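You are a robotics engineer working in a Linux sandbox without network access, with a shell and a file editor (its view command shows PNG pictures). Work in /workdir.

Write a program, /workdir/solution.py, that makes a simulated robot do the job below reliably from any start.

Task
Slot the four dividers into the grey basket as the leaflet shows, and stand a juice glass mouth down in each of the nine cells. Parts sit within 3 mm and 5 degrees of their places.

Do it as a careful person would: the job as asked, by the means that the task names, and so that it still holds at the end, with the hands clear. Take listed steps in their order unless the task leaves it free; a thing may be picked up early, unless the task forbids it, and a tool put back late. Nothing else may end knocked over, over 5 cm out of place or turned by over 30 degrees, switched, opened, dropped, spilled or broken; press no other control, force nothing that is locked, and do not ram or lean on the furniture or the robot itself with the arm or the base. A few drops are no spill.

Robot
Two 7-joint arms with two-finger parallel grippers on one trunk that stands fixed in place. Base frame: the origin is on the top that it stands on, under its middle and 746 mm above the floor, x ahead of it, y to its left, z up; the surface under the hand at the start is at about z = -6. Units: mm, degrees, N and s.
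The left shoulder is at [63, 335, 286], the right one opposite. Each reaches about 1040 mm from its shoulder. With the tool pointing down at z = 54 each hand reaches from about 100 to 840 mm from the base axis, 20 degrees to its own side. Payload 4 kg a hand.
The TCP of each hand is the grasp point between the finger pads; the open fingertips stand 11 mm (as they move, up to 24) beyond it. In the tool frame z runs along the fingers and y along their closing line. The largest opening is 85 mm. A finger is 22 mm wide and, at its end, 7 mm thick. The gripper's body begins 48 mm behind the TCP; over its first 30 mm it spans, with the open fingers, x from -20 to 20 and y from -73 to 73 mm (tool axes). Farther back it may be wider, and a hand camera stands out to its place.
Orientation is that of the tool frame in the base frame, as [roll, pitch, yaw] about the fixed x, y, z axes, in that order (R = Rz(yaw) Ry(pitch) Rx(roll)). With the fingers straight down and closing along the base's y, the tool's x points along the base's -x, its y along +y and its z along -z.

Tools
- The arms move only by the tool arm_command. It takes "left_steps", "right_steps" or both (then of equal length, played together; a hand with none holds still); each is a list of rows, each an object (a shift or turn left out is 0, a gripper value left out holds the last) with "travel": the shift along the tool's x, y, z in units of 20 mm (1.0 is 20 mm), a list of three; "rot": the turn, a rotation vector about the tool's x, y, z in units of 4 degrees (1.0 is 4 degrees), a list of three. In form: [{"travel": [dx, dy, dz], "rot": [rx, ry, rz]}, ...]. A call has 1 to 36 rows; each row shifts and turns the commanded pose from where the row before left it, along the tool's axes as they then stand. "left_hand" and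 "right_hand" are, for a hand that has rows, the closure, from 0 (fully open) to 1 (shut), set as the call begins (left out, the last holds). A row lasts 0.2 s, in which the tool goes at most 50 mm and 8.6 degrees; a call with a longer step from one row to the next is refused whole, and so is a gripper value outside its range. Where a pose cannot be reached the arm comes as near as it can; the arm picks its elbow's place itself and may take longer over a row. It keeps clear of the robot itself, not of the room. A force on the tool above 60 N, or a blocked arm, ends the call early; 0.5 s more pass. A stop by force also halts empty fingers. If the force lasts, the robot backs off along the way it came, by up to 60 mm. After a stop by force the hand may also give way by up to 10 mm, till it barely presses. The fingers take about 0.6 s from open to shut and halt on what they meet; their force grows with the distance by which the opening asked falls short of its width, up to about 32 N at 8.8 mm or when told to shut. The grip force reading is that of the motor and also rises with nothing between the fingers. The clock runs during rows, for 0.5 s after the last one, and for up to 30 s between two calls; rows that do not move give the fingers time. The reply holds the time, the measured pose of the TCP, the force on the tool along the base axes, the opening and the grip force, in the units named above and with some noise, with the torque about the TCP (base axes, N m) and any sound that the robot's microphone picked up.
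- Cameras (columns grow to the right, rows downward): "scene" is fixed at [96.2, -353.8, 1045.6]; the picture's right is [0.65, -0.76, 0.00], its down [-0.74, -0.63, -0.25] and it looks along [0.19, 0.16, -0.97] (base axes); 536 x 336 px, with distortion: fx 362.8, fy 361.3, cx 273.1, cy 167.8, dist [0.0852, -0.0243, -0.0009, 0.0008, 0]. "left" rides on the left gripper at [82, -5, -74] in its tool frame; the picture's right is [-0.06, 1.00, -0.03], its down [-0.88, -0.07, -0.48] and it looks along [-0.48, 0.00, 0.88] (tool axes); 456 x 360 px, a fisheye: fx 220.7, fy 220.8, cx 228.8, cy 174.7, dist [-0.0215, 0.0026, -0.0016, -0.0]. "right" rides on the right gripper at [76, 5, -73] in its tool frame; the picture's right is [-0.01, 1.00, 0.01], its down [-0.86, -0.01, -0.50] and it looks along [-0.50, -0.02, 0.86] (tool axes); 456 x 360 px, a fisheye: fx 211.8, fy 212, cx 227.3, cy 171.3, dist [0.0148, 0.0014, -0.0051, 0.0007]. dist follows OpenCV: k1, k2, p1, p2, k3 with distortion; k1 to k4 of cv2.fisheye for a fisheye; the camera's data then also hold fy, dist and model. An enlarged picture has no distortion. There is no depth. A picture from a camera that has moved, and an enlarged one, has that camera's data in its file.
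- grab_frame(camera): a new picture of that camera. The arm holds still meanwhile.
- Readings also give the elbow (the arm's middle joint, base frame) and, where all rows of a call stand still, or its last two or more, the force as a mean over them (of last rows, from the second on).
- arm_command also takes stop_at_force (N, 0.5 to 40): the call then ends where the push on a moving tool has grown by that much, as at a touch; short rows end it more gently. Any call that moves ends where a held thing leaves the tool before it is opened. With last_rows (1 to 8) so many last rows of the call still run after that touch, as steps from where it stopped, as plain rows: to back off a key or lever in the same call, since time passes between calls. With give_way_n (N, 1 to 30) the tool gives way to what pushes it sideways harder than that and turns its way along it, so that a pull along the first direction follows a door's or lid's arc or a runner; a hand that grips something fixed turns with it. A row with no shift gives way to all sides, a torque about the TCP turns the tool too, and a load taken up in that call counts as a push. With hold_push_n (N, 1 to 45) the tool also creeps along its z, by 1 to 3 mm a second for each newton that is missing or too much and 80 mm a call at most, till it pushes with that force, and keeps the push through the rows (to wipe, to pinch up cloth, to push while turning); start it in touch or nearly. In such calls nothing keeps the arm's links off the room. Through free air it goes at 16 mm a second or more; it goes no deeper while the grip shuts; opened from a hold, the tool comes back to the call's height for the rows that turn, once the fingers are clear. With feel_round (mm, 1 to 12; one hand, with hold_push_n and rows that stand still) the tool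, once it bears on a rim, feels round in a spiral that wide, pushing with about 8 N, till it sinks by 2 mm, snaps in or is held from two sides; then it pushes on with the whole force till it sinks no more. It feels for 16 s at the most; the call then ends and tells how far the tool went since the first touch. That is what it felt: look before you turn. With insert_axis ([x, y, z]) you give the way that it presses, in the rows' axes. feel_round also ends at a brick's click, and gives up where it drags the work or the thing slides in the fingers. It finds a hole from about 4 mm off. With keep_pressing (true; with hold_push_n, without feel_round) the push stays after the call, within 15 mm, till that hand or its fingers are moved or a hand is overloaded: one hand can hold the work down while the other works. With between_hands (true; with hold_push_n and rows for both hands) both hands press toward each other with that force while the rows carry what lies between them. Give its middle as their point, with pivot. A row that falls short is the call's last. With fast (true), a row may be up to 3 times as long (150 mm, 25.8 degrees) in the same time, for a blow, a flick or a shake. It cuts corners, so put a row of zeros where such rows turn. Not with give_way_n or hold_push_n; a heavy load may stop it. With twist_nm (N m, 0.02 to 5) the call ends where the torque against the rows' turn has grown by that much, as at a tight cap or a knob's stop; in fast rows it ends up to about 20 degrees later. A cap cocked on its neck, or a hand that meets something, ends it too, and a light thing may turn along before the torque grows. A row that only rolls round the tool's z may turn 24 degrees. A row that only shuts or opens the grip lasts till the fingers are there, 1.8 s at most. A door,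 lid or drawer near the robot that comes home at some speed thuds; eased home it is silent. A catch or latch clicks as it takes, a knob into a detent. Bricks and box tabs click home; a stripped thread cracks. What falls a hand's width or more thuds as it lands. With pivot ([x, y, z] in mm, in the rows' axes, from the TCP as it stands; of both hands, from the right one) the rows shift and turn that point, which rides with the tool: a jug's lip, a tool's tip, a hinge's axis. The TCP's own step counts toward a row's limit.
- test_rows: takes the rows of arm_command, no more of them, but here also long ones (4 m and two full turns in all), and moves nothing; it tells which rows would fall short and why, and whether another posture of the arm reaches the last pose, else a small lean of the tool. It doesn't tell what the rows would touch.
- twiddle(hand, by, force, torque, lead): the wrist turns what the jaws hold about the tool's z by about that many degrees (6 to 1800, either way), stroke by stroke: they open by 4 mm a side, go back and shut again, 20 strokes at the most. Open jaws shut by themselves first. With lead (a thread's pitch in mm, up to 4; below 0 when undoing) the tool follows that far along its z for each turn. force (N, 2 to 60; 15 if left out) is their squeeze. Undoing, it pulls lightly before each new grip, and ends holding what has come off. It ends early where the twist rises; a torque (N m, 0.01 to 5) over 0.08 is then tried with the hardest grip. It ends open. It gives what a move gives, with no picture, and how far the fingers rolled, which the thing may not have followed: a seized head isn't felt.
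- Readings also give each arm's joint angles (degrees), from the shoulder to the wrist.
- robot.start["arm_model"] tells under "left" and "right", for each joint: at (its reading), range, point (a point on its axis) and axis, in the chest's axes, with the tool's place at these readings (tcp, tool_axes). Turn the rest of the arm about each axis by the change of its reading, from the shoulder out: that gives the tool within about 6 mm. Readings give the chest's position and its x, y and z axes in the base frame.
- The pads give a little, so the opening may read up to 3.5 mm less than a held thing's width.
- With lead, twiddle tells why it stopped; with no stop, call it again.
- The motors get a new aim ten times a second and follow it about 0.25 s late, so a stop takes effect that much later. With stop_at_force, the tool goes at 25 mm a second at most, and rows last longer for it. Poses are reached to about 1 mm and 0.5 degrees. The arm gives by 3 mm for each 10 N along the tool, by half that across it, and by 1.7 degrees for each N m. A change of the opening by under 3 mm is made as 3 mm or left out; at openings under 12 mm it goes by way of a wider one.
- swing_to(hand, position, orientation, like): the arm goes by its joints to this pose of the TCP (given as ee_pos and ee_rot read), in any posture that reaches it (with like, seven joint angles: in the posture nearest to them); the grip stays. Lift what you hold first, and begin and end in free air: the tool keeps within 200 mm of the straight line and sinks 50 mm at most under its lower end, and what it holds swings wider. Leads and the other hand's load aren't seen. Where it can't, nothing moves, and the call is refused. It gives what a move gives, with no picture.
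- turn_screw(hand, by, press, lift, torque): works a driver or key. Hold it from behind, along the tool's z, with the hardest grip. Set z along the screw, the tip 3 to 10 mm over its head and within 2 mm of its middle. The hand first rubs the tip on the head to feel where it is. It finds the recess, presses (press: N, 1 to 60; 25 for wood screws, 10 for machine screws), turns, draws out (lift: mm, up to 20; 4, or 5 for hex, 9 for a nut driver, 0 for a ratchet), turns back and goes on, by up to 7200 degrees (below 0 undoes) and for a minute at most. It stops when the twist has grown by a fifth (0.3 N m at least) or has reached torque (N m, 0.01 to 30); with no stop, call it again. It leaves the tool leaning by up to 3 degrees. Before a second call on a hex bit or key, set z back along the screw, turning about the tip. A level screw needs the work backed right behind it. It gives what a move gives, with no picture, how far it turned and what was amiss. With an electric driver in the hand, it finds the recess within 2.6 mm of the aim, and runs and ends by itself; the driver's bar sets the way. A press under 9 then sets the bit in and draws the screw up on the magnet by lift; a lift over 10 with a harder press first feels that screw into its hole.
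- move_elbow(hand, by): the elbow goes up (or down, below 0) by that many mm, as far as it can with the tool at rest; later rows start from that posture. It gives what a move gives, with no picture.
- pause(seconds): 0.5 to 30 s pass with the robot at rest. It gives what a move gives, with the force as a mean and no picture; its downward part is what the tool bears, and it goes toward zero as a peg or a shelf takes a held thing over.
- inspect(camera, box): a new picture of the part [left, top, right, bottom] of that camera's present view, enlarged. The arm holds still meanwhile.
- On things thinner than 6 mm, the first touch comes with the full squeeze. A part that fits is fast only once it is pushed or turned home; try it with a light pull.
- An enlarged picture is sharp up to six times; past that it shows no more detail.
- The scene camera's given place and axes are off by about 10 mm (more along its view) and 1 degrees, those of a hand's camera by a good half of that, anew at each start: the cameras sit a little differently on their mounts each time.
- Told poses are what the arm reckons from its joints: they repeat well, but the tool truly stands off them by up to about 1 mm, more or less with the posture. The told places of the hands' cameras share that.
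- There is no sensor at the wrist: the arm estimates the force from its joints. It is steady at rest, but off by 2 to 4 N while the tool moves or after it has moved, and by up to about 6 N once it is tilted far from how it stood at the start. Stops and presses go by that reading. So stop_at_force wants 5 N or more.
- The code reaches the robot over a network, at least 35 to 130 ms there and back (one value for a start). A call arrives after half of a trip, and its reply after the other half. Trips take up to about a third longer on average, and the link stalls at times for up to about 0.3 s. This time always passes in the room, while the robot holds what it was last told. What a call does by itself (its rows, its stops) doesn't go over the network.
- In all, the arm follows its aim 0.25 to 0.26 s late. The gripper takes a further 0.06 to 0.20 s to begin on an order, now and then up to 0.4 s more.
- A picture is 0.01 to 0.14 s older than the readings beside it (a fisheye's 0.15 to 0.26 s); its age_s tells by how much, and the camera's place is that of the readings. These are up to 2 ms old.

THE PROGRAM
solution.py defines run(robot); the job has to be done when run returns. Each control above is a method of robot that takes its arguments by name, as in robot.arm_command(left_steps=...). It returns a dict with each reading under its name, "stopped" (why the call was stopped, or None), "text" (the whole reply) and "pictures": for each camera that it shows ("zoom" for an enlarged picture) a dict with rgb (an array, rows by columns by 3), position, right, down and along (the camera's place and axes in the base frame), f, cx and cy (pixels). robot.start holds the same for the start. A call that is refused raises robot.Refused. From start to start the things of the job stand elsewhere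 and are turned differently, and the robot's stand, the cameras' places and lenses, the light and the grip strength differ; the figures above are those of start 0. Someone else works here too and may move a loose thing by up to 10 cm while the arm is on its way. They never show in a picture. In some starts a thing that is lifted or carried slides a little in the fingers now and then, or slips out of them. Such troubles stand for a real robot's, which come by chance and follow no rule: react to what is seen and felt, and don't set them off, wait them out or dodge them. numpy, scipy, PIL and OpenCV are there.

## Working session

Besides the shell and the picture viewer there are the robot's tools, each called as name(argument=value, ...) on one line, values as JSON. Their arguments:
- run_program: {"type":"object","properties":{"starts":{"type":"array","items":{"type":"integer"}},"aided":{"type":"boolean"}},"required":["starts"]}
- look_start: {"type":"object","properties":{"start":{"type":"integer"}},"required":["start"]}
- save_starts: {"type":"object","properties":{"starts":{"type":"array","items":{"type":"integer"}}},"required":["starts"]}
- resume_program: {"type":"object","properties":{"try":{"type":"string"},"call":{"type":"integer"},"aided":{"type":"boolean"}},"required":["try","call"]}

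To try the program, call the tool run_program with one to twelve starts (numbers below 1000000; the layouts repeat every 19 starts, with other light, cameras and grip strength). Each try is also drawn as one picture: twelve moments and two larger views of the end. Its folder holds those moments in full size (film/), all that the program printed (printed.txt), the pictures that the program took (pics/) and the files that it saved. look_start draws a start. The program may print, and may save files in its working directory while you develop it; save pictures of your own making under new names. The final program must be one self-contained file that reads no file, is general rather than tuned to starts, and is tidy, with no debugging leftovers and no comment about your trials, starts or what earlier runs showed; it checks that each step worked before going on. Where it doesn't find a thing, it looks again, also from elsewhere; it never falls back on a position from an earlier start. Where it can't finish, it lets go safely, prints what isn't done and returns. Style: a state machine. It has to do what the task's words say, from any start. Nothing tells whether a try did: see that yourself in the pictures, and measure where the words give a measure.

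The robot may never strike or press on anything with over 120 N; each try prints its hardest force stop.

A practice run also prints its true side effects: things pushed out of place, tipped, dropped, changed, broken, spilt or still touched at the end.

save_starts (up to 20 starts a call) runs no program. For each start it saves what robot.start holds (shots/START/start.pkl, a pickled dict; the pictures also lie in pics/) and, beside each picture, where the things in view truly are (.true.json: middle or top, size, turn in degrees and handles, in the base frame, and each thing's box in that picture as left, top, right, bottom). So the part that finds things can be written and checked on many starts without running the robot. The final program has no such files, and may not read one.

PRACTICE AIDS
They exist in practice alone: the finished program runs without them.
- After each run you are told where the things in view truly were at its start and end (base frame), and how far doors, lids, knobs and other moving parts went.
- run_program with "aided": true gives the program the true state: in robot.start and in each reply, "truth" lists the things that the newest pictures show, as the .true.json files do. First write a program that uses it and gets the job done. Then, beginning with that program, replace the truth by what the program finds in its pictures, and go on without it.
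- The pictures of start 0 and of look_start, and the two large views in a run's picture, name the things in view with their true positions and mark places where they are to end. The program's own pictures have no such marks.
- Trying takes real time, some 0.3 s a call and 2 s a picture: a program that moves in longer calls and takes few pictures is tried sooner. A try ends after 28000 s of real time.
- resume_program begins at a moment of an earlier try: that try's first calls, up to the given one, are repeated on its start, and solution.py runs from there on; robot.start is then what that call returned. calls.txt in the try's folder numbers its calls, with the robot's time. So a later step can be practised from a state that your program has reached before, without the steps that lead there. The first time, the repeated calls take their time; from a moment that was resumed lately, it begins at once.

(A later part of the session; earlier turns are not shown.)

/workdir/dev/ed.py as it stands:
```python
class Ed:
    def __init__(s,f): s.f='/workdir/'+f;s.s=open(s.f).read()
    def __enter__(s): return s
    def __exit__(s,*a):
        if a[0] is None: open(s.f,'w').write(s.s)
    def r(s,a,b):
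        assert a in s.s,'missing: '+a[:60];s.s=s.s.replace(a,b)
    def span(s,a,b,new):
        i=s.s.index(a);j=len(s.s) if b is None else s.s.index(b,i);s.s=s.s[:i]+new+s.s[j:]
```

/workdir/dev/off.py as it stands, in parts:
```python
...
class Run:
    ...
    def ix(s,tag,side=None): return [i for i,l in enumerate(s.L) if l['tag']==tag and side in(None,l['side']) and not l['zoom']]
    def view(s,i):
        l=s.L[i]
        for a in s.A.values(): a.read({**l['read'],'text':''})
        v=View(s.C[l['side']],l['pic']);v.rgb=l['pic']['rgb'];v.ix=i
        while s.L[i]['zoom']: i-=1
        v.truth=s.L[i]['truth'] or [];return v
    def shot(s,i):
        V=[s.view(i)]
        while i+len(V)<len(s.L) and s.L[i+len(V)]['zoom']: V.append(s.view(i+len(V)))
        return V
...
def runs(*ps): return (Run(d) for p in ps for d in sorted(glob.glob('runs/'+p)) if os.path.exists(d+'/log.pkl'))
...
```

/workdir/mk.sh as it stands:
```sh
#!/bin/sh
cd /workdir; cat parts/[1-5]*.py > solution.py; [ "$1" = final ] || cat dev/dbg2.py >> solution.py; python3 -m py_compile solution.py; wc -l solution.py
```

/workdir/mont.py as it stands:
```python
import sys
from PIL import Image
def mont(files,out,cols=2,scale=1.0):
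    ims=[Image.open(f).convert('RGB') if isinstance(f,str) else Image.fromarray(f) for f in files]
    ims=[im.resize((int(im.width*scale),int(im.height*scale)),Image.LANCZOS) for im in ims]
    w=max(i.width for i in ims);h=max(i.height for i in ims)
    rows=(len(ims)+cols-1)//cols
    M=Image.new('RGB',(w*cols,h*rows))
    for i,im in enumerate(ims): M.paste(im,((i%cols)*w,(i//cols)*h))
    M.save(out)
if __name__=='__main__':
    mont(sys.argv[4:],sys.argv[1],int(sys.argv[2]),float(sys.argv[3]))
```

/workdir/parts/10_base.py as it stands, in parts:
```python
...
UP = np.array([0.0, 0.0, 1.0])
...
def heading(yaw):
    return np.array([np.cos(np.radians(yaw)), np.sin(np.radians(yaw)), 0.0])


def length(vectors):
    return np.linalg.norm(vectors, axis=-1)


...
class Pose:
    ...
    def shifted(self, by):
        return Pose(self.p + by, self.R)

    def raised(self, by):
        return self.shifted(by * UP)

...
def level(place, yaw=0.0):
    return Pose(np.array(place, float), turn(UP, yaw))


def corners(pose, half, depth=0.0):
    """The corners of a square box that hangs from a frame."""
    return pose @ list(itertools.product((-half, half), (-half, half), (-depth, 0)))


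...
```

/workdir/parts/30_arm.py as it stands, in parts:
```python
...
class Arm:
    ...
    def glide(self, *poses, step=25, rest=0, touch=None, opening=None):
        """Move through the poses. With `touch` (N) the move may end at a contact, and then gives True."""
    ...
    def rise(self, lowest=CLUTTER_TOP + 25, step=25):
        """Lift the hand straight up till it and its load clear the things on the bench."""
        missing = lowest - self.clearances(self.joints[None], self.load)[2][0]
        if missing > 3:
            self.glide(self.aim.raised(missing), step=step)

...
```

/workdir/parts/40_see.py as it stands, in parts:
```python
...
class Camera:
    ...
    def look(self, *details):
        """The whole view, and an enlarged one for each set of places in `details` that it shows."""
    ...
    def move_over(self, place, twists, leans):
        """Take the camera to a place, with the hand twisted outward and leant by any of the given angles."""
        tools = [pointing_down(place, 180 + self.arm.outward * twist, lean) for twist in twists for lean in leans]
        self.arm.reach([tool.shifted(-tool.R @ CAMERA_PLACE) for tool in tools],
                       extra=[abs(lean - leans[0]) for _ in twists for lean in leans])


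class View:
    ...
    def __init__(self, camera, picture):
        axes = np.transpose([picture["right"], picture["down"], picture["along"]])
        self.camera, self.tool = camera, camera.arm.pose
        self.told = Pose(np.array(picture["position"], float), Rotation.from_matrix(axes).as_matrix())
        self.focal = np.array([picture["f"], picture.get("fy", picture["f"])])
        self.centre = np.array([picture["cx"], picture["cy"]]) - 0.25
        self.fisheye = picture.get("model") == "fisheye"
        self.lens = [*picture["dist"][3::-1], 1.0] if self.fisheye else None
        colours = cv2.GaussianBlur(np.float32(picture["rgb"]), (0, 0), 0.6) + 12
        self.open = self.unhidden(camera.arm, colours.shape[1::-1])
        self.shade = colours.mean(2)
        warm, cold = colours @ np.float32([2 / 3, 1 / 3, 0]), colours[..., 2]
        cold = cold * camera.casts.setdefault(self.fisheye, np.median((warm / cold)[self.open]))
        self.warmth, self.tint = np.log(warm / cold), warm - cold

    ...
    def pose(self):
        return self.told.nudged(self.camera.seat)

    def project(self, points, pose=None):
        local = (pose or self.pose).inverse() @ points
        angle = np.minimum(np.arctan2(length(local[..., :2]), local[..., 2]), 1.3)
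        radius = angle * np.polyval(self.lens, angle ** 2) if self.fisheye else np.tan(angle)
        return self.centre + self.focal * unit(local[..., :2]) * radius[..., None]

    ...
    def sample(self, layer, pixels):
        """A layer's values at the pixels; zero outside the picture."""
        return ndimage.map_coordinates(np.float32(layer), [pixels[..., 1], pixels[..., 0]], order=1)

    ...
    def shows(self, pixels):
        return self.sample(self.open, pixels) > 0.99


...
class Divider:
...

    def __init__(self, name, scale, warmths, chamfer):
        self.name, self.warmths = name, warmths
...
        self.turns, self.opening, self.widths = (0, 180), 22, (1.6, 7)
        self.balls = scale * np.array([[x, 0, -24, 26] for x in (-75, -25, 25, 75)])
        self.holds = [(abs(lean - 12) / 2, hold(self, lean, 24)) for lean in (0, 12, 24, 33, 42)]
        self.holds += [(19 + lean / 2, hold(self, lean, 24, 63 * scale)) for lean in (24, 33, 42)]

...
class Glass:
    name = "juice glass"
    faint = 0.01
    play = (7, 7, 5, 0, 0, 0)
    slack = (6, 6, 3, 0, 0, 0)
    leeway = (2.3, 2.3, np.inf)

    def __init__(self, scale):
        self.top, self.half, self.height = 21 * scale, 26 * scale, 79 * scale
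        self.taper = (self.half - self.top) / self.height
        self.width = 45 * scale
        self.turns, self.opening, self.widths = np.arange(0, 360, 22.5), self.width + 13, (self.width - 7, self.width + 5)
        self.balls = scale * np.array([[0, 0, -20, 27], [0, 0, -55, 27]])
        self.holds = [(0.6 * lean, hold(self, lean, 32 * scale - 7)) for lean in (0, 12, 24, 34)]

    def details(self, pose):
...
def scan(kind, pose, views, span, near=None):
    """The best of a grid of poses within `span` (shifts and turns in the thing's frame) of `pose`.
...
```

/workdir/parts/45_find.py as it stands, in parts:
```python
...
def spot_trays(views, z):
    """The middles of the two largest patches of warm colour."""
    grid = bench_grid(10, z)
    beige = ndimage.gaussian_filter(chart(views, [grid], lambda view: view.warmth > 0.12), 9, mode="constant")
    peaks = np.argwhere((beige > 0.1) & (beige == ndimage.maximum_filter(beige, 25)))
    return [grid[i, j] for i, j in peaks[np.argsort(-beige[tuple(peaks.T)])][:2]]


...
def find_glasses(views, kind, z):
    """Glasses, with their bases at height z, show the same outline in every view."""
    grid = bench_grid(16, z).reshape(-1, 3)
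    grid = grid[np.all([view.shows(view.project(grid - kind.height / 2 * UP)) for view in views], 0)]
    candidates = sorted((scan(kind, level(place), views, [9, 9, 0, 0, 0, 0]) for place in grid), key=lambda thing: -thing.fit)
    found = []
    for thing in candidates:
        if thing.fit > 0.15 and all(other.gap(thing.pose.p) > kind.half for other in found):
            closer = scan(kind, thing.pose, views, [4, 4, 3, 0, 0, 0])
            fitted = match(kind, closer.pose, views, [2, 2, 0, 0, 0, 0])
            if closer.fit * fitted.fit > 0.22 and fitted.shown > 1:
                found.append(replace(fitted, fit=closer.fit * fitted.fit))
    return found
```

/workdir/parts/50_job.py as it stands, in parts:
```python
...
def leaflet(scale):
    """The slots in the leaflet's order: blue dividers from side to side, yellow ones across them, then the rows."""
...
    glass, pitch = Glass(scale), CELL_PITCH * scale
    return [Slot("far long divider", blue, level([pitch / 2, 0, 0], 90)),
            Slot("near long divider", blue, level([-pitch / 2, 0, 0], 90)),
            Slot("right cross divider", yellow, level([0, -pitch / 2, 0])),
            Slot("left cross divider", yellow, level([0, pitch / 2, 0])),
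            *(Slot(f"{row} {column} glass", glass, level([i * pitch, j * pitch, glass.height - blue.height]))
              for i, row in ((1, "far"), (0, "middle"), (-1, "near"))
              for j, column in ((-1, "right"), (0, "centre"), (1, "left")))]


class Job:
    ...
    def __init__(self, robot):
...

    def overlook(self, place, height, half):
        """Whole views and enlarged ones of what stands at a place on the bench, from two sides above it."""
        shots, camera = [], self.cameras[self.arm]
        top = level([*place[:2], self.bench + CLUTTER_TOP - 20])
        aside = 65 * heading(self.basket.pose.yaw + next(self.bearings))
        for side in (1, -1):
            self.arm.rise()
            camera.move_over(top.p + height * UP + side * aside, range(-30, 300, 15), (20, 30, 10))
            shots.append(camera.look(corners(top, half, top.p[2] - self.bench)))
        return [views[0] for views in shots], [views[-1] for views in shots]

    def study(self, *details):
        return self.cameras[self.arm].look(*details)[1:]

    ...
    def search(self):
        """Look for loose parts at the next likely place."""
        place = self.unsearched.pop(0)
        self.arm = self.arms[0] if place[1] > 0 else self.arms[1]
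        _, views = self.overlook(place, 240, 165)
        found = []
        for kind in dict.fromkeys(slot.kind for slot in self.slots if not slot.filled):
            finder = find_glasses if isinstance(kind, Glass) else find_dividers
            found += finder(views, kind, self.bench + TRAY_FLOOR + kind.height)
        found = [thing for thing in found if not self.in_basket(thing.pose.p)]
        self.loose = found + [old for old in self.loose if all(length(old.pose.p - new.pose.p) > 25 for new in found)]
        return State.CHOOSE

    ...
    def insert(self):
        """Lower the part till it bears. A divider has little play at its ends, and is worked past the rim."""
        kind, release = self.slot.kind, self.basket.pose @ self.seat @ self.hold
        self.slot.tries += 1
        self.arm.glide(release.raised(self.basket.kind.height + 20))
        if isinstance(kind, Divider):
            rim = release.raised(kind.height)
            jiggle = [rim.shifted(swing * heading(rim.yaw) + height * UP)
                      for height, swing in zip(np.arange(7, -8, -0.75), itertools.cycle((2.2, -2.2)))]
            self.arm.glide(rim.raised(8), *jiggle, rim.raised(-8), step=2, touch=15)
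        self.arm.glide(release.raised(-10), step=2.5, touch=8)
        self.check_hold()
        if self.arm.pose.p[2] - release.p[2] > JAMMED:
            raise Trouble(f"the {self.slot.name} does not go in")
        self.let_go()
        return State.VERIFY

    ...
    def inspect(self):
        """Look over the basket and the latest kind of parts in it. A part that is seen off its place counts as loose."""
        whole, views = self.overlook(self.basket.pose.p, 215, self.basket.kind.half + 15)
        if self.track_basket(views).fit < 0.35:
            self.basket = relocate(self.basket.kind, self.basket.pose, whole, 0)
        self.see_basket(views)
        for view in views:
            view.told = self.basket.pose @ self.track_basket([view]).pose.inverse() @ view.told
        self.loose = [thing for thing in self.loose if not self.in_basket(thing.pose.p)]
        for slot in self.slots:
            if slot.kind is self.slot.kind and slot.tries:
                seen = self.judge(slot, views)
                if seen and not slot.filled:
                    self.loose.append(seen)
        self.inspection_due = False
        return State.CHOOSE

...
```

View /workdir/v.png

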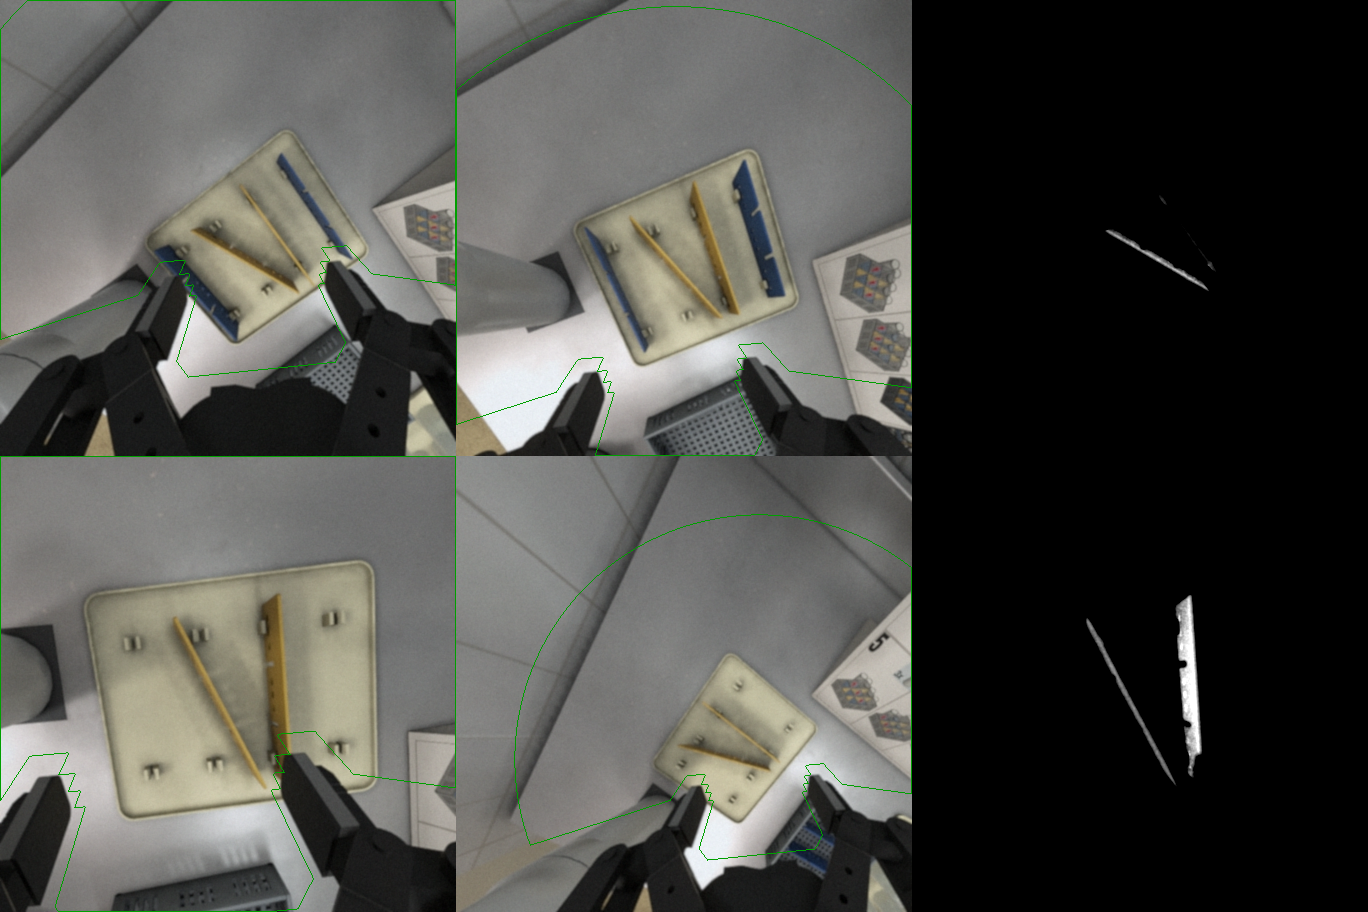

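```bash
cd /workdir && cat > dev/k1.py <<'EOF'
from off import *
for r in runs(*sys.argv[1:]):
  for side in 'left','right':
    W={}
    for i,l in enumerate(r.L):
        if l['side']!=side or not l['zoom'] or l['tag'] in('calibrate','leaflet') or sum(map(len,W.values()))>40: continue
        v=r.view(i)
        def add(k,P):
            px=v.project(P);ok=v.shows(px)
            if ok.sum()>3: W.setdefault(k,[]).append(v.sample(v.warmth,px[ok]))
        for t in v.truth:
            P=level([*t['centre'][:2],t['foot_top_z'][1]],t['yaw'])
            if 'tray' in t['name']: add(t['name'][:3],P@np.c_[np.random.uniform(-110,110,(200,2)),np.full(200,-10)])
        if v.focal[0]>700:
            w=v.warmth[v.open];W.setdefault('hi',[]).append([np.percentile(w,98.5)]);W.setdefault('lo',[]).append([np.percentile(w,1.5)])
    if 'hi' in W: print(r.name,side,*['%s %.2f..%.2f'%(k,*np.percentile(np.concatenate(W[k]),[50,75])) for k in('div','dra') if k in W],'yellow',np.sort(np.ravel(W['hi']))[-4:]*10,'blue',np.sort(np.ravel(W['lo']))[:3]*10)
EOF
sed -i 's/>40: continue/>400: continue/' dev/k1.py; python3 dev/k1.py '012*' > /tmp/a1 & python3 dev/k1.py '014*' 010_start20 009_start23; wait; cat /tmp/a1
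```

```text
014_25 left div 0.24..0.26 dra 0.17..0.23 yellow [8.5 8.6 8.8 8.8] blue [-6.4 -6.3 -6.1]
014_26 left div 0.18..0.21 dra 0.15..0.17 yellow [ 8.6  8.6  9.4 10. ] blue [-6.4 -6.2 -6. ]
012_21 left div 0.18..0.19 dra 0.17..0.18 yellow [12.5 12.6 12.8 12.9] blue [-6.7 -6.7 -6.6]
012_21 right div 0.20..0.21 dra 0.14..0.19 yellow [14.2 14.3 14.5 14.7] blue [-8.2 -7.8 -7. ]
012_22 left div 0.13..0.15 dra 0.09..0.12 yellow [11.  11.1 11.2 11.2] blue [-7.4 -7.4 -7.2]
012_22 right div 0.11..0.13 dra 0.11..0.12 yellow [12.5 12.5 12.7 13.1] blue [-7.5 -7.5 -7.1]
012_24 left div 0.21..0.23 dra 0.13..0.20 yellow [11.2 11.5 11.8 13.1] blue [-7.7 -7.7 -7.6]
012_24 right div 0.21..0.22 dra 0.20..0.22 yellow [12.  12.4 12.4 13. ] blue [-7.2 -7.1 -6.8]
012_27 left div 0.20..0.22 dra 0.14..0.19 yellow [10.  10.  10.3 10.5] blue [-7.  -6.9 -6.9]
012_27 right div 0.24..0.26 dra 0.21..0.22 yellow [10.3 10.4 10.4 10.6] blue [-7.3 -7.1 -6.8]
012_28 left div 0.12..0.13 dra 0.11..0.12 yellow [7.7 8.4 9.1 9.3] blue [-7.  -6.2 -6.1]
012_28 right div 0.12..0.13 dra 0.11..0.11 yellow [7.4 7.4 7.8 8.5] blue [-6.4 -5.9 -5.8]
012_36 left div 0.16..0.16 dra 0.15..0.16 yellow [12.6 13.  14.6 15.1] blue [-7.1 -6.9 -6.6]
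012_36 right div 0.21..0.23 dra 0.16..0.21 yellow [12.7 14.  14.7 15. ] blue [-7.6 -7.2 -7. ]
numpy/_core/fromnumeric.py:3860: RuntimeWarning: Mean of empty slice.
  return _methods._mean(a, axis=axis, dtype=dtype,
numpy/_core/_methods.py:144: RuntimeWarning: invalid value encountered in divide
  ret = ret.dtype.type(ret / rcount)
Traceback (most recent call last):
  File "/workdir/dev/k1.py", line 15, in <module>
    w=v.warmth[v.open];W.setdefault('hi',[]).append([np.percentile(w,98.5)]);W.setdefault('lo',[]).append([np.percentile(w,1.5)])
                                                     ~~~~~~~~~~~~~^^^^^^^^
IndexError: index -1 is out of bounds for axis 0 with size 0
```

```bash
cd /workdir && PYTHONPATH=dev python3 - <<'EOF'
from ed import Ed
with Ed('parts/40_see.py') as e:
    e.r("""        cold = cold * camera.casts.setdefault(self.fisheye, np.median((warm / cold)[self.open]))
""","""        if self.fisheye not in camera.casts:
            camera.casts[self.fisheye] = np.median((warm / cold)[self.open])
        cold = cold * camera.casts[self.fisheye]
""")
    e.r("""    def __init__(self, name, scale, warmths, chamfer):
        self.name, self.warmths = name, warmths
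        self.half, self.width, self.height, self.chamfer = 94 * scale, 2.8 * scale, 48 * scale, chamfer * scale
""","""    def __init__(self, name, scale, warmths, notched_below):
        self.name, self.warmths = name, warmths
        self.half, self.width, self.height = 94 * scale, 2.8 * scale, 48 * scale
        self.chamfer = 0 if notched_below else 2 * scale
        self.snags = [self.height, self.height / 2] if notched_below else [self.height]
""")
    e.r("    leeway = (2.3, 2.3, np.inf)\n","    leeway = (2.3, 2.3, np.inf)\n    snags = ()\n")
with Ed('parts/45_find.py') as e:
    e.r("lambda view: view.warmth > 0.12)","lambda view: np.clip(12 * view.warmth - 0.4, 0, 1))")
    e.r("""    grid = grid[np.all([view.shows(view.project(grid - kind.height / 2 * UP)) for view in views], 0)]
    candidates = sorted((scan(kind, level(place), views, [9, 9, 0, 0, 0, 0]) for place in grid), key=lambda thing: -thing.fit)
    found = []
    for thing in candidates:
""","""    shown = np.transpose([view.shows(view.project(grid - kind.height / 2 * UP)) for view in views])
    candidates = [scan(kind, level(place), list(itertools.compress(views, seen)), [9, 9, 0, 0, 0, 0])
                  for place, seen in zip(grid, shown) if seen.sum() > 1]
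    found = []
    for thing in sorted(candidates, key=lambda thing: -thing.fit):
""")
    e.r("if thing.fit > 0.15 and all(","if thing.fit > 0.15 and thing.shown > 1 and all(")
with Ed('parts/50_job.py') as e:
    e.r("""    blue, yellow = Divider("long divider", scale, (-0.1, -0.4), 2), Divider("cross divider", scale, (0.45, 0.8), 0)
""","""    blue = Divider("long divider", scale, warmths=(-0.1, -0.4), notched_below=False)
    yellow = Divider("cross divider", scale, warmths=(0.33, 0.6), notched_below=True)
""")
    e.span("    def overlook(","    def study(",'''    def overlook(self, place, height, details):
        """Shots of a place on the bench from two sides above it."""
        shots, camera = [], self.cameras[self.arm]
        aside = 65 * heading(self.basket.pose.yaw + next(self.bearings))
        for side in (aside, -aside):
            self.arm.rise()
            camera.move_over([*place[:2], self.bench + height] + side, range(-30, 300, 15), (20, 30, 10))
            shots.append(camera.look(*details))
        return shots

''')
    e.r("""        _, views = self.overlook(place, 240, 165)
""","""        quarters = [corners(level([place[0] + x, place[1] + y, self.bench + 45]), 92) for x in (-85, 85) for y in (-85, 85)]
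        views = [view for shot in self.overlook(place, 320, quarters) for view in shot[1:]]
""")
    e.r("""        whole, views = self.overlook(self.basket.pose.p, 215, self.basket.kind.half + 15)
""","""        shots = self.overlook(self.basket.pose.p, 295, [corners(self.basket.pose.raised(30), self.basket.kind.half + 8, 30)])
        whole, views = [shot[0] for shot in shots], [shot[-1] for shot in shots]
""")
    e.r("""A divider has little play at its ends, and is worked past the rim.""","""A divider has little play, and is jiggled past the rim and the notches.""")
    e.span("        if isinstance(kind, Divider):\n            rim","        self.arm.glide(release.raised(-10)","""        for snag in kind.snags:
            jiggle = [release.shifted(swing * heading(release.yaw) + (snag + height) * UP)
                      for height, swing in zip(np.arange(6, -7, -0.75), itertools.cycle((2.2, -2.2)))]
            self.arm.glide(release.raised(snag + 7), *jiggle, release.raised(snag - 7), step=2.3, touch=15)
""")
    e.r("""        kind, release = self.slot.kind, self.basket.pose @ self.seat @ self.hold
        self.slot.tries""","""        release = self.basket.pose @ self.seat @ self.hold
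        self.slot.tries""");e.r("for snag in kind.snags","for snag in self.slot.kind.snags")
EOF
./mk.sh; cat > dev/t1.py <<'EOF'
from off import *
for r in runs(*sys.argv[1:]):
    V=[r.view(i) for i in r.ix('calibrate')[-10:]];T={t['name']:np.array(t['centre']) for l in r.L for t in l['truth'] or [] if 'tray' in t['name']}
    print(r.name,*[(p-min(T.values(),key=lambda c:length(c-p)))[:2] for p in spot_trays(V,-4)],end=' | ')
EOF
python3 dev/t1.py '012*' '014*' '009_start2[03]'
```

```text
1420 solution.py
012_21 [-23.   5.] [-20. -30.] | 012_22 [27. 10.] [-5. 14.] | 012_24 [29. 17.] [ 4. -4.] | 012_27 [45. -3.] [-6. 11.] | 012_28 [34.  8.] [-1. 12.] | 012_36 [-47.  -7.] [ -9. -13.] | 014_25 [-19.   9.] [-1. 17.] | 014_26 [22. 11.] [ 6. 11.] | 014_29 [-13.  10.] [-6. 17.] | Traceback (most recent call last):
  File "/workdir/dev/t1.py", line 4, in <module>
    print(r.name,*[(p-min(T.values(),key=lambda c:length(c-p)))[:2] for p in spot_trays(V,-4)],end=' | ')
                                                                             ~~~~~~~~~~^^^^^^
  File "solution.py", line 917, in spot_trays
    return [grid[i, j] for i, j in peaks[np.argsort(-beige[tuple(peaks.T)])][:2]]
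                                   ~~~~~^^^^^^^^^^^^^^^^^^^^^^^^^^^^^^^^^^^^
IndexError: index 0 is out of bounds for axis 0 with size 0
```

```bash
cd /workdir && sed -i 's/self.bench + 45\]), 92) for x in (-85, 85) for y in (-85, 85)/self.bench + 45]), 98) for x in (-92, 92) for y in (-92, 92)/' parts/50_job.py && ./mk.sh && cat > dev/chk.py <<'EOF'
# last known truth against the slots; '*': measured in the last inspection's pictures instead
from off import *
for r in runs(*sys.argv[1:]):
    T=max([l['truth'] for l in r.L[::-1] if l['truth']][:3],key=len,default=[])
    b=[t for t in T if t['name']=='glass basket'];s=r.scale;out=[];worst=0
    if b:
        b=b[0];B=level([*b['centre'][:2],b['foot_top_z'][1]],r.M[-1]['basket'].yaw)
        D=[t for t in T if 'divider' in t['name'] and 'tray' not in t['name'] and length(np.array(t['centre'])-b['centre'])<40]
        if len(D)==4: B=level([*np.mean([t['centre'] for t in D+[b,b]],0)[:2],B.p[2]],B.yaw)
    for sl in r.slots:
        C=[t for t in T if t['name']==sl.kind.name];e=99;mark=''
        if b and C:
            P=B@sl.pose;t=min(C,key=lambda t:length(np.array(t['centre'][:2])-P.p[:2]));e=length(np.array([*t['centre'][:2],t['foot_top_z'][0]-b['foot_top_z'][0]-6*s])-[*P.p[:2],0]);mark='' if t['tilt'] in(0,180) else '/t%d'%t['tilt']
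        if e>30 and not r.L[-1]['truth']:
            M=[m for m in r.M if m['who']=='judge' and m['kind']==sl.kind.name and length(m['pose'].p-(m['basket']@sl.pose).p)<1]
            if M and M[-1]['fit']>.45: e=length((M[-1]['got'].p-M[-1]['pose'].p)[:2]);mark='*'
        out.append('%.1f'%e+mark);worst=max(worst,e)
    print(r.name,'OK  ' if worst<3 else 'FAIL',*out)
EOF
```

```text
1420 solution.py
```

run_program(starts=[29,30,31,32,33,34,35,37], aided=true)

```text
start 29: the program ran to its end; ended at 1159 s after 584 calls; force stops 0; side effects: none; picture: runs/015_start29/film.png
truly, at the start (base frame, mm): glass basket middle [249.0, -20.0, 26.0], turned -84.0 degrees; long divider middle [187.0, 286.0, 27.0], turned 94.0 degrees; long divider middle [407.0, 294.0, 27.0], turned 92.0 degrees; cross divider middle [338.0, 291.0, 27.0], turned 92.0 degrees; cross divider middle [278.0, 287.0, 27.0], turned -66.0 degrees; juice glass middle [388.0, -195.0, 42.0], turned -144.0 degrees; juice glass middle [383.0, -277.0, 42.0], turned 13.0 degrees; juice glass middle [414.0, -349.0, 42.0], turned 180.0 degrees; juice glass middle [292.0, -197.0, 42.0], turned -35.0 degrees; juice glass middle [319.0, -284.0, 42.0], turned 168.0 degrees; juice glass middle [334.0, -361.0, 42.0], turned 103.0 degrees; juice glass middle [199.0, -214.0, 42.0], turned 84.0 degrees; juice glass middle [237.0, -283.0, 42.0], turned -26.0 degrees; juice glass middle [251.0, -357.0, 42.0], turned -54.0 degrees; glass basket leaflet middle [601.0, 36.0, 128.0], turned -86.0 degrees; divider tray middle [303.0, 290.0, 9.0], turned -88.0 degrees
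truly, at the end (base frame, mm): 
Done: all dividers and glasses are in their places.

start 30: the program ran to its end; ended at 1053 s after 555 calls; force stops 0; side effects: none; picture: runs/015_start30/film.png
truly, at the start (base frame, mm): glass basket middle [362.0, -3.0, 25.0], turned -85.0 degrees; long divider middle [410.0, 274.0, 26.0], turned -90.0 degrees; long divider middle [349.0, 280.0, 26.0], turned 61.0 degrees; cross divider middle [253.0, 279.0, 26.0], turned -101.0 degrees; cross divider middle [478.0, 273.0, 26.0], turned 90.0 degrees; juice glass middle [407.0, -264.0, 42.0], turned 67.0 degrees; juice glass middle [393.0, -334.0, 42.0], turned 21.0 degrees; juice glass middle [417.0, -432.0, 42.0], turned -62.0 degrees; juice glass middle [344.0, -250.0, 42.0], turned -18.0 degrees; juice glass middle [331.0, -319.0, 42.0], turned 61.0 degrees; juice glass middle [331.0, -427.0, 42.0], turned 15.0 degrees; juice glass middle [244.0, -245.0, 42.0], turned 134.0 degrees; juice glass middle [251.0, -345.0, 42.0], turned -38.0 degrees; juice glass middle [218.0, -418.0, 42.0], turned -109.0 degrees; glass basket leaflet middle [688.0, -66.0, 129.0], turned -87.0 degrees; draining tray middle [325.0, -335.0, 5.0], turned -91.0 degrees
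truly, at the end (base frame, mm): glass basket middle [364.0, -4.0, 25.0], turned -85.0 degrees; long divider middle [396.0, -1.0, 28.0], turned -85.0 degrees; long divider middle [334.0, -6.0, 28.0], turned 95.0 degrees; cross divider middle [362.0, 27.0, 28.0], turned -175.0 degrees; cross divider middle [367.0, -35.0, 28.0], turned 5.0 degrees; juice glass middle [426.0, 1.0, 43.0], turned 117.0 degrees; juice glass middle [422.0, 62.0, 43.0], turned 93.0 degrees; juice glass middle [432.0, -60.0, 43.0], turned -12.0 degrees; juice glass middle [370.0, -64.0, 43.0], turned 54.0 degrees; juice glass middle [361.0, 57.0, 43.0], turned 111.0 degrees; juice glass middle [366.0, -4.0, 43.0], turned 132.0 degrees; juice glass middle [303.0, -9.0, 43.0], turned -154.0 degrees; juice glass middle [310.0, -71.0, 43.0], turned 102.0 degrees; juice glass middle [298.0, 52.0, 43.0], turned 31.0 degrees; divider tray middle [376.0, 274.0, 8.0], turned -90.0 degrees; draining tray middle [325.0, -335.0, 5.0], turned -91.0 degrees
call 266 confirm: the juice glass is not where it was
Done: all dividers and glasses are in their places.

start 31: the program ran to its end; ended at 1078 s after 581 calls; force stops 0; side effects: none; picture: runs/015_start31/film.png
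truly, at the start (base frame, mm): glass basket middle [352.0, -19.0, 21.0], turned -83.0 degrees; long divider middle [301.0, 257.0, 22.0], turned 117.0 degrees; long divider middle [474.0, 347.0, 22.0], turned 117.0 degrees; cross divider middle [358.0, 287.0, 22.0], turned 117.0 degrees; cross divider middle [416.0, 317.0, 22.0], turned 117.0 degrees; juice glass middle [502.0, -195.0, 37.0], turned -49.0 degrees; juice glass middle [507.0, -288.0, 37.0], turned 59.0 degrees; juice glass middle [524.0, -365.0, 37.0], turned -175.0 degrees; juice glass middle [396.0, -236.0, 37.0], turned -115.0 degrees; juice glass middle [430.0, -298.0, 37.0], turned 177.0 degrees; juice glass middle [442.0, -383.0, 37.0], turned 102.0 degrees; juice glass middle [309.0, -236.0, 37.0], turned -138.0 degrees; juice glass middle [321.0, -299.0, 37.0], turned 68.0 degrees; juice glass middle [345.0, -381.0, 37.0], turned -1.0 degrees; draining tray middle [410.0, -304.0, 2.0], turned -85.0 degrees; glass basket leaflet middle [694.0, 19.0, 120.0], turned -83.0 degrees
truly, at the end (base frame, mm): 
doubt Done: all dividers and glasses are in their places.

start 32: the program ran to its end; ended at 1349 s after 677 calls; force stops 0; side effects: none; picture: runs/015_start32/film.png
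truly, at the start (base frame, mm): glass basket middle [356.0, -49.0, 27.0], turned -104.0 degrees; long divider middle [257.0, -332.0, 28.0], turned 78.0 degrees; long divider middle [317.0, -335.0, 28.0], turned 106.0 degrees; cross divider middle [377.0, -372.0, 28.0], turned 76.0 degrees; cross divider middle [454.0, -395.0, 28.0], turned 68.0 degrees; juice glass middle [484.0, 378.0, 44.0], turned 29.0 degrees; juice glass middle [483.0, 289.0, 44.0], turned -87.0 degrees; juice glass middle [477.0, 185.0, 44.0], turned -106.0 degrees; juice glass middle [353.0, 380.0, 44.0], turned 6.0 degrees; juice glass middle [386.0, 292.0, 44.0], turned 15.0 degrees; juice glass middle [376.0, 173.0, 44.0], turned -19.0 degrees; juice glass middle [282.0, 384.0, 44.0], turned 6.0 degrees; juice glass middle [261.0, 290.0, 44.0], turned 109.0 degrees; juice glass middle [307.0, 173.0, 44.0], turned -111.0 degrees; draining tray middle [378.0, 282.0, 6.0], turned -88.0 degrees; juice bowl middle [543.0, 379.0, 666.0], turned 0.0 degrees
truly, at the end (base frame, mm): glass basket middle [357.0, -49.0, 27.0], turned -104.0 degrees; long divider middle [388.0, -57.0, 30.0], turned 76.0 degrees; long divider middle [327.0, -41.0, 30.0], turned -104.0 degrees; cross divider middle [365.0, -18.0, 30.0], turned 166.0 degrees; cross divider middle [350.0, -79.0, 30.0], turned 166.0 degrees; juice glass middle [400.0, -125.0, 46.0], turned -51.0 degrees; juice glass middle [418.0, -63.0, 46.0], turned -79.0 degrees; juice glass middle [432.0, -2.0, 46.0], turned -97.0 degrees; juice glass middle [370.0, 12.0, 46.0], turned -99.0 degrees; juice glass middle [341.0, -109.0, 46.0], turned -44.0 degrees; juice glass middle [357.0, -48.0, 46.0], turned -55.0 degrees; juice glass middle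 [296.0, -33.0, 46.0], turned -120.0 degrees; juice glass middle [310.0, 28.0, 46.0], turned 26.0 degrees; juice glass middle [281.0, -94.0, 46.0], turned -164.0 degrees; divider tray middle [358.0, -355.0, 10.0], turned -102.0 degrees; glass basket leaflet middle [688.0, -72.0, 124.0], turned -102.0 degrees
doubt redo Done: all dividers and glasses are in their places.

start 33: the program ran to its end; ended at 1195 s after 633 calls; force stops 0; side effects: none; picture: runs/015_start33/film.png
truly, at the start (base frame, mm): glass basket middle [340.0, 4.0, 25.0], turned -95.0 degrees; long divider middle [257.0, -274.0, 26.0], turned 85.0 degrees; long divider middle [331.0, -281.0, 26.0], turned -95.0 degrees; cross divider middle [398.0, -306.0, 26.0], turned -121.0 degrees; cross divider middle [479.0, -295.0, 26.0], turned 85.0 degrees; juice glass middle [534.0, 356.0, 43.0], turned -86.0 degrees; juice glass middle [510.0, 266.0, 43.0], turned 145.0 degrees; juice glass middle [478.0, 192.0, 43.0], turned 2.0 degrees; juice glass middle [421.0, 383.0, 43.0], turned 31.0 degrees; juice glass middle [412.0, 301.0, 43.0], turned 11.0 degrees; juice glass middle [395.0, 221.0, 43.0], turned -24.0 degrees; juice glass middle [362.0, 424.0, 43.0], turned -46.0 degrees; juice glass middle [342.0, 324.0, 43.0], turned 32.0 degrees; juice glass middle [303.0, 255.0, 43.0], turned -18.0 degrees; draining tray middle [412.0, 301.0, 3.0], turned -110.0 degrees; glass basket leaflet middle [695.0, -81.0, 123.0], turned -94.0 degrees
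truly, at the end (base frame, mm): glass basket middle [341.0, 4.0, 25.0], turned -95.0 degrees; long divider middle [376.0, 1.0, 28.0], turned 85.0 degrees; long divider middle [308.0, 7.0, 28.0], turned -95.0 degrees; cross divider middle [345.0, 37.0, 28.0], turned -5.0 degrees; cross divider middle [339.0, -30.0, 28.0], turned 175.0 degrees; juice glass middle [403.0, -70.0, 45.0], turned -158.0 degrees; juice glass middle [409.0, -2.0, 45.0], turned 72.0 degrees; juice glass middle [415.0, 65.0, 45.0], turned -48.0 degrees; juice glass middle [336.0, -63.0, 45.0], turned -42.0 degrees; juice glass middle [342.0, 3.0, 45.0], turned -62.0 degrees; juice glass middle [348.0, 72.0, 45.0], turned -30.0 degrees; juice glass middle [269.0, -57.0, 45.0], turned -141.0 degrees; juice glass middle [276.0, 11.0, 45.0], turned -86.0 degrees; juice glass middle [280.0, 77.0, 45.0], turned -67.0 degrees; divider tray middle [368.0, -284.0, 7.0], turned -95.0 degrees; draining tray middle [412.0, 301.0, 3.0], turned -110.0 degrees
call 490 confirm: the juice glass is not where it was
Done: all dividers and glasses are in their places.

start 34: the program ran to its end; ended at 1109 s after 596 calls; force stops 0; side effects: none; picture: runs/015_start34/film.png
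truly, at the start (base frame, mm): glass basket middle [337.0, 40.0, 27.0], turned -90.0 degrees; long divider middle [503.0, 339.0, 28.0], turned -87.0 degrees; long divider middle [354.0, 331.0, 28.0], turned 93.0 degrees; cross divider middle [429.0, 335.0, 28.0], turned 93.0 degrees; cross divider middle [279.0, 326.0, 28.0], turned -87.0 degrees; juice glass middle [442.0, -208.0, 45.0], turned 148.0 degrees; juice glass middle [468.0, -310.0, 45.0], turned -18.0 degrees; juice glass middle [427.0, -377.0, 45.0], turned -138.0 degrees; juice glass middle [370.0, -184.0, 45.0], turned -159.0 degrees; juice glass middle [332.0, -278.0, 45.0], turned -13.0 degrees; juice glass middle [337.0, -373.0, 45.0], turned -73.0 degrees; juice glass middle [298.0, -182.0, 45.0], turned 84.0 degrees; juice glass middle [225.0, -259.0, 45.0], turned 25.0 degrees; juice glass middle [214.0, -354.0, 45.0], turned 133.0 degrees; draining tray middle [347.0, -283.0, 4.0], turned -104.0 degrees; divider tray middle [391.0, 333.0, 9.0], turned -87.0 degrees
truly, at the end (base frame, mm): 
doubt call 509 grasp: the fingers do not hold the juice glass
Done: all dividers and glasses are in their places.

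start 35: the program ran to its end; ended at 1191 s after 648 calls; force stops 0; side effects: none; picture: runs/015_start35/film.png
truly, at the start (base frame, mm): glass basket middle [346.0, -44.0, 22.0], turned -85.0 degrees; long divider middle [455.0, -331.0, 23.0], turned -90.0 degrees; long divider middle [387.0, -330.0, 23.0], turned -90.0 degrees; cross divider middle [348.0, -325.0, 23.0], turned 83.0 degrees; cross divider middle [251.0, -330.0, 23.0], turned -90.0 degrees; juice glass middle [248.0, 170.0, 38.0], turned 53.0 degrees; juice glass middle [259.0, 265.0, 38.0], turned 97.0 degrees; juice glass middle [237.0, 343.0, 38.0], turned 157.0 degrees; juice glass middle [330.0, 161.0, 38.0], turned 97.0 degrees; juice glass middle [348.0, 240.0, 38.0], turned 83.0 degrees; juice glass middle [348.0, 311.0, 38.0], turned -165.0 degrees; juice glass middle [425.0, 178.0, 38.0], turned 171.0 degrees; juice glass middle [427.0, 267.0, 38.0], turned 155.0 degrees; juice glass middle [434.0, 343.0, 38.0], turned 23.0 degrees; draining tray middle [336.0, 255.0, 1.0], turned 85.0 degrees; divider tray middle [353.0, -330.0, 5.0], turned 90.0 degrees
truly, at the end (base frame, mm): 
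call 412 insert: stopped in row 14 (left hand): the held thing left the tool; the commanded pose is now the measured one
redo Done: all dividers and glasses are in their places.

start 37: the program did not end by itself; ended at 121 s after 52 calls; force stops 0; side effects: none; picture: runs/015_start37/film.png
truly, at the start (base frame, mm): glass basket middle [348.0, -63.0, 29.0], turned -91.0 degrees; long divider middle [431.0, 224.0, 30.0], turned -96.0 degrees; long divider middle [356.0, 232.0, 30.0], turned 84.0 degrees; cross divider middle [281.0, 239.0, 30.0], turned -96.0 degrees; cross divider middle [507.0, 217.0, 30.0], turned 84.0 degrees; juice glass middle [439.0, -236.0, 47.0], turned 162.0 degrees; juice glass middle [457.0, -332.0, 47.0], turned -69.0 degrees; juice glass middle [458.0, -434.0, 47.0], turned 173.0 degrees; juice glass middle [326.0, -252.0, 47.0], turned -42.0 degrees; juice glass middle [331.0, -338.0, 47.0], turned 163.0 degrees; juice glass middle [338.0, -431.0, 47.0], turned -162.0 degrees; juice glass middle [231.0, -277.0, 47.0], turned -113.0 degrees; juice glass middle [251.0, -365.0, 47.0], turned 115.0 degrees; juice glass middle [253.0, -438.0, 47.0], turned 2.0 degrees; draining tray middle [350.0, -343.0, 6.0], turned -83.0 degrees; glass basket leaflet middle [687.0, -41.0, 127.0], turned -98.0 degrees
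truly, at the end (base frame, mm): glass basket middle [348.0, -63.0, 29.0], turned -91.0 degrees; long divider middle [431.0, 224.0, 30.0], turned -96.0 degrees; long divider middle [356.0, 232.0, 30.0], turned 84.0 degrees; cross divider middle [281.0, 239.0, 30.0], turned -96.0 degrees; cross divider middle [507.0, 217.0, 30.0], turned 84.0 degrees; juice glass middle [439.0, -236.0, 47.0], turned 162.0 degrees; juice glass middle [457.0, -332.0, 47.0], turned -69.0 degrees; juice glass middle [458.0, -434.0, 47.0], turned 173.0 degrees; juice glass middle [326.0, -252.0, 47.0], turned -42.0 degrees; juice glass middle [331.0, -338.0, 47.0], turned 163.0 degrees; juice glass middle [338.0, -431.0, 47.0], turned -162.0 degrees; juice glass middle [231.0, -277.0, 47.0], turned -113.0 degrees; juice glass middle [251.0, -365.0, 47.0], turned 115.0 degrees; juice glass middle [253.0, -438.0, 47.0], turned 2.0 degrees; divider tray middle [394.0, 228.0, 11.0], turned -96.0 degrees
```

```bash
cd /workdir && python3 dev/chk.py '015*'
```

```text
015_29 OK   0.5 0.3 1.1 0.9 1.7 0.3 0.6 1.8 1.2 0.8 1.4 0.8 0.8*
015_30 OK   0.9 0.6 0.6 0.3 0.8 0.7 1.9 1.2 1.5 2.0 1.5 0.4 0.3
015_31 OK   0.7 0.6 0.5 0.6 1.5 2.2 1.0 1.0 0.5 0.6 0.9 0.8 0.8*
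015_32 FAIL 0.8 0.5 0.3 0.4 3.6 0.7 1.3 1.8 0.9 2.1 1.2 1.1 1.5
015_33 OK   1.1 0.7 0.8 0.8 1.2 0.8 0.8 0.7 1.1 1.5 0.7 1.9 1.0
015_34 OK   0.5 0.5 0.5 0.5 1.4 2.3 2.6 1.5 1.1 0.8 1.1 0.6 1.5*
015_35 FAIL 0.4 0.7 0.5 0.9 0.8 1.2 1.4 1.0 0.3 1.1 1.3 3.0 1.9*
```

```bash
cd /workdir && ls runs/015_start37; cat runs/015_start37/printed.txt; tail -4 runs/015_start37/trace.txt | cut -c1-200; tail -2 runs/015_start37/calls.txt | cut -c1-200; free -m; echo; awk '/STATE approach far right glass/,/STATE choose far centre/' runs/015_start32/trace.txt | grep -E "MATCH|PLAN|SEAT" | sed 's/ *# //;s/<genexpr>//;s/MATCH//' | tr -s ' '| cut -c1-135 | head -40;  grep "MATCH inspect judge" runs/015_start32/trace.txt | tail -18 | head -2 | tr -s ' '
```

```text
calls.txt
film
film.png
pics
printed.txt
solution.py
trace.txt
49 swing right t 119.4 [196.   78.5 394.3] [172.1 -15.3 123.7] F [1.  0.1 1.4] w 85.2 dq 0.0 [ 25   8 -46  87  -1  72  52] [ 113 -313  703]
50 swing_to right REFUSED it found no way there; nothing moved [200. 240. 290.] [ 61.4  45.1 -39.1  49.8  26.5  92.   89.8]
51 swing right t 121.2 [212.9 158.5 368.4] [172.9  -7.9 153.7] F [-0.2 -0.6  1.6] w 85.2 dq 1.0 [ 43  27 -43  68  13  82  71] [ 200 -207  663]
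52 swing_to right REFUSED it found no way there; nothing moved [200. 240. 290.] [ 61.4  45.1 -39.1  49.8  26.5  92.   89.8]
47 119.4 s swing_to
48 121.2 s swing_to
               total        used        free      shared  buff/cache   available
Mem:            3983         353        2806          13        1056        3629
Swap:              0           0           0

PLAN right [484.1 379.6 79. ] 45 lean 34 [-2.5 0. -1. ]
 confirm confirm juice_glass d [-2.4 -1.4 1.7] [0. 0. 0.] fit 0.98 shown 1.0 err [-1.2 -0.3 -2.4] 0.0
 align basket d [-0.5 -0.7 -0. ] [ 0. 0. -0.] fit 0.94 shown 0.4 err [-1.7 -1.2 -0.2] 0.4
 align basket d [-0.5 -0.7 -0. ] [ 0. 0. -0.] fit 0.92 shown 0.4 err [-1.7 -1.2 -0.2] 0.4
 align align juice_glass d [-0. 0.3 1. ] [0. 0. 0.] fit 0.67 shown 1.4 err [-0.6 -1.3 -2.6] 0.0
SEAT far_right_glass [-1.4 -0.3 -0.1]
 verify basket d [ 0.1 -0.1 -0. ] [0. 0. 0.1] fit 1.00 shown 0.6 err [-1.7 -1.3 -0.2] 0.5
 verify basket d [ 0.1 -0.1 -0. ] [0. 0. 0.1] fit 1.00 shown 0.6 err [-1.7 -1.3 -0.2] 0.4
 verify judge juice_glass d [-2. -0.9 -0.2] [0. 0. 0.] fit 0.96 shown 1.0 err [-0.5 -1.1 -1.8] 0.0
 verify judge juice_glass d [ -1.8 -0.9 -21.6] [-0. 0.3 0. ] fit 0.95 shown 1.0 err [-0.3 -1.2 -1.1] 0.0
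PLAN right [482.7 290.1 81.4] 45 lean 24 [-2. 0. -0.9]
 confirm confirm juice_glass d [-1.1 -1.5 -0.6] [0. 0. 0.] fit 0.91 shown 1.0 err [-0.5 -0.5 -2.2] 0.0
 align basket d [0.8 1. 0.7] [ 0. 0. -0.] fit 0.89 shown 0.8 err [-0.8 -0.3 0.5] 0.4
 align basket d [0.8 0.9 0.7] [ 0. 0. -0.] fit 0.89 shown 0.8 err [-0.8 -0.3 0.4] 0.4
 align align juice_glass d [ 1. -0. 7.2] [0. 0. 0.] fit 0.86 shown 1.3 err [-0.6 0.2 -1. ] 0.0
SEAT far_centre_glass [ 0. -0.1 0.5]
 verify basket d [ 0.3 -0.2 0.1] [0. 0. 0.] fit 0.96 shown 0.9 err [-0.5 -0.5 0.6] 0.5
 verify basket d [ 0.3 -0.2 0.1] [0. 0. 0.] fit 0.96 shown 0.9 err [-0.5 -0.5 0.6] 0.5
 verify judge juice_glass d [-0.1 0.4 -0.7] [0. 0. 0.] fit 0.98 shown 1.0 err [-0.4 -0.7 -1.5] 0.0
 verify judge juice_glass d [ -0. 0.5 -22.7] [-0. 0.2 0. ] fit 0.98 shown 1.0 err [-0.3 -0.7 -1.5] 0.0
 # MATCH inspect judge juice_glass d [-1.8 -0.9 -0.3] [0. 0. 0.] fit 0.75 shown 1.9 err [ 0.4 0.3 -1.9] 0.0
 # MATCH inspect judge juice_glass d [ -1.8 -0.8 -22.3] [-0. 0.2 0. ] fit 0.72 shown 1.9 err [ 0.5 0.4 -1.9] 0.0
```

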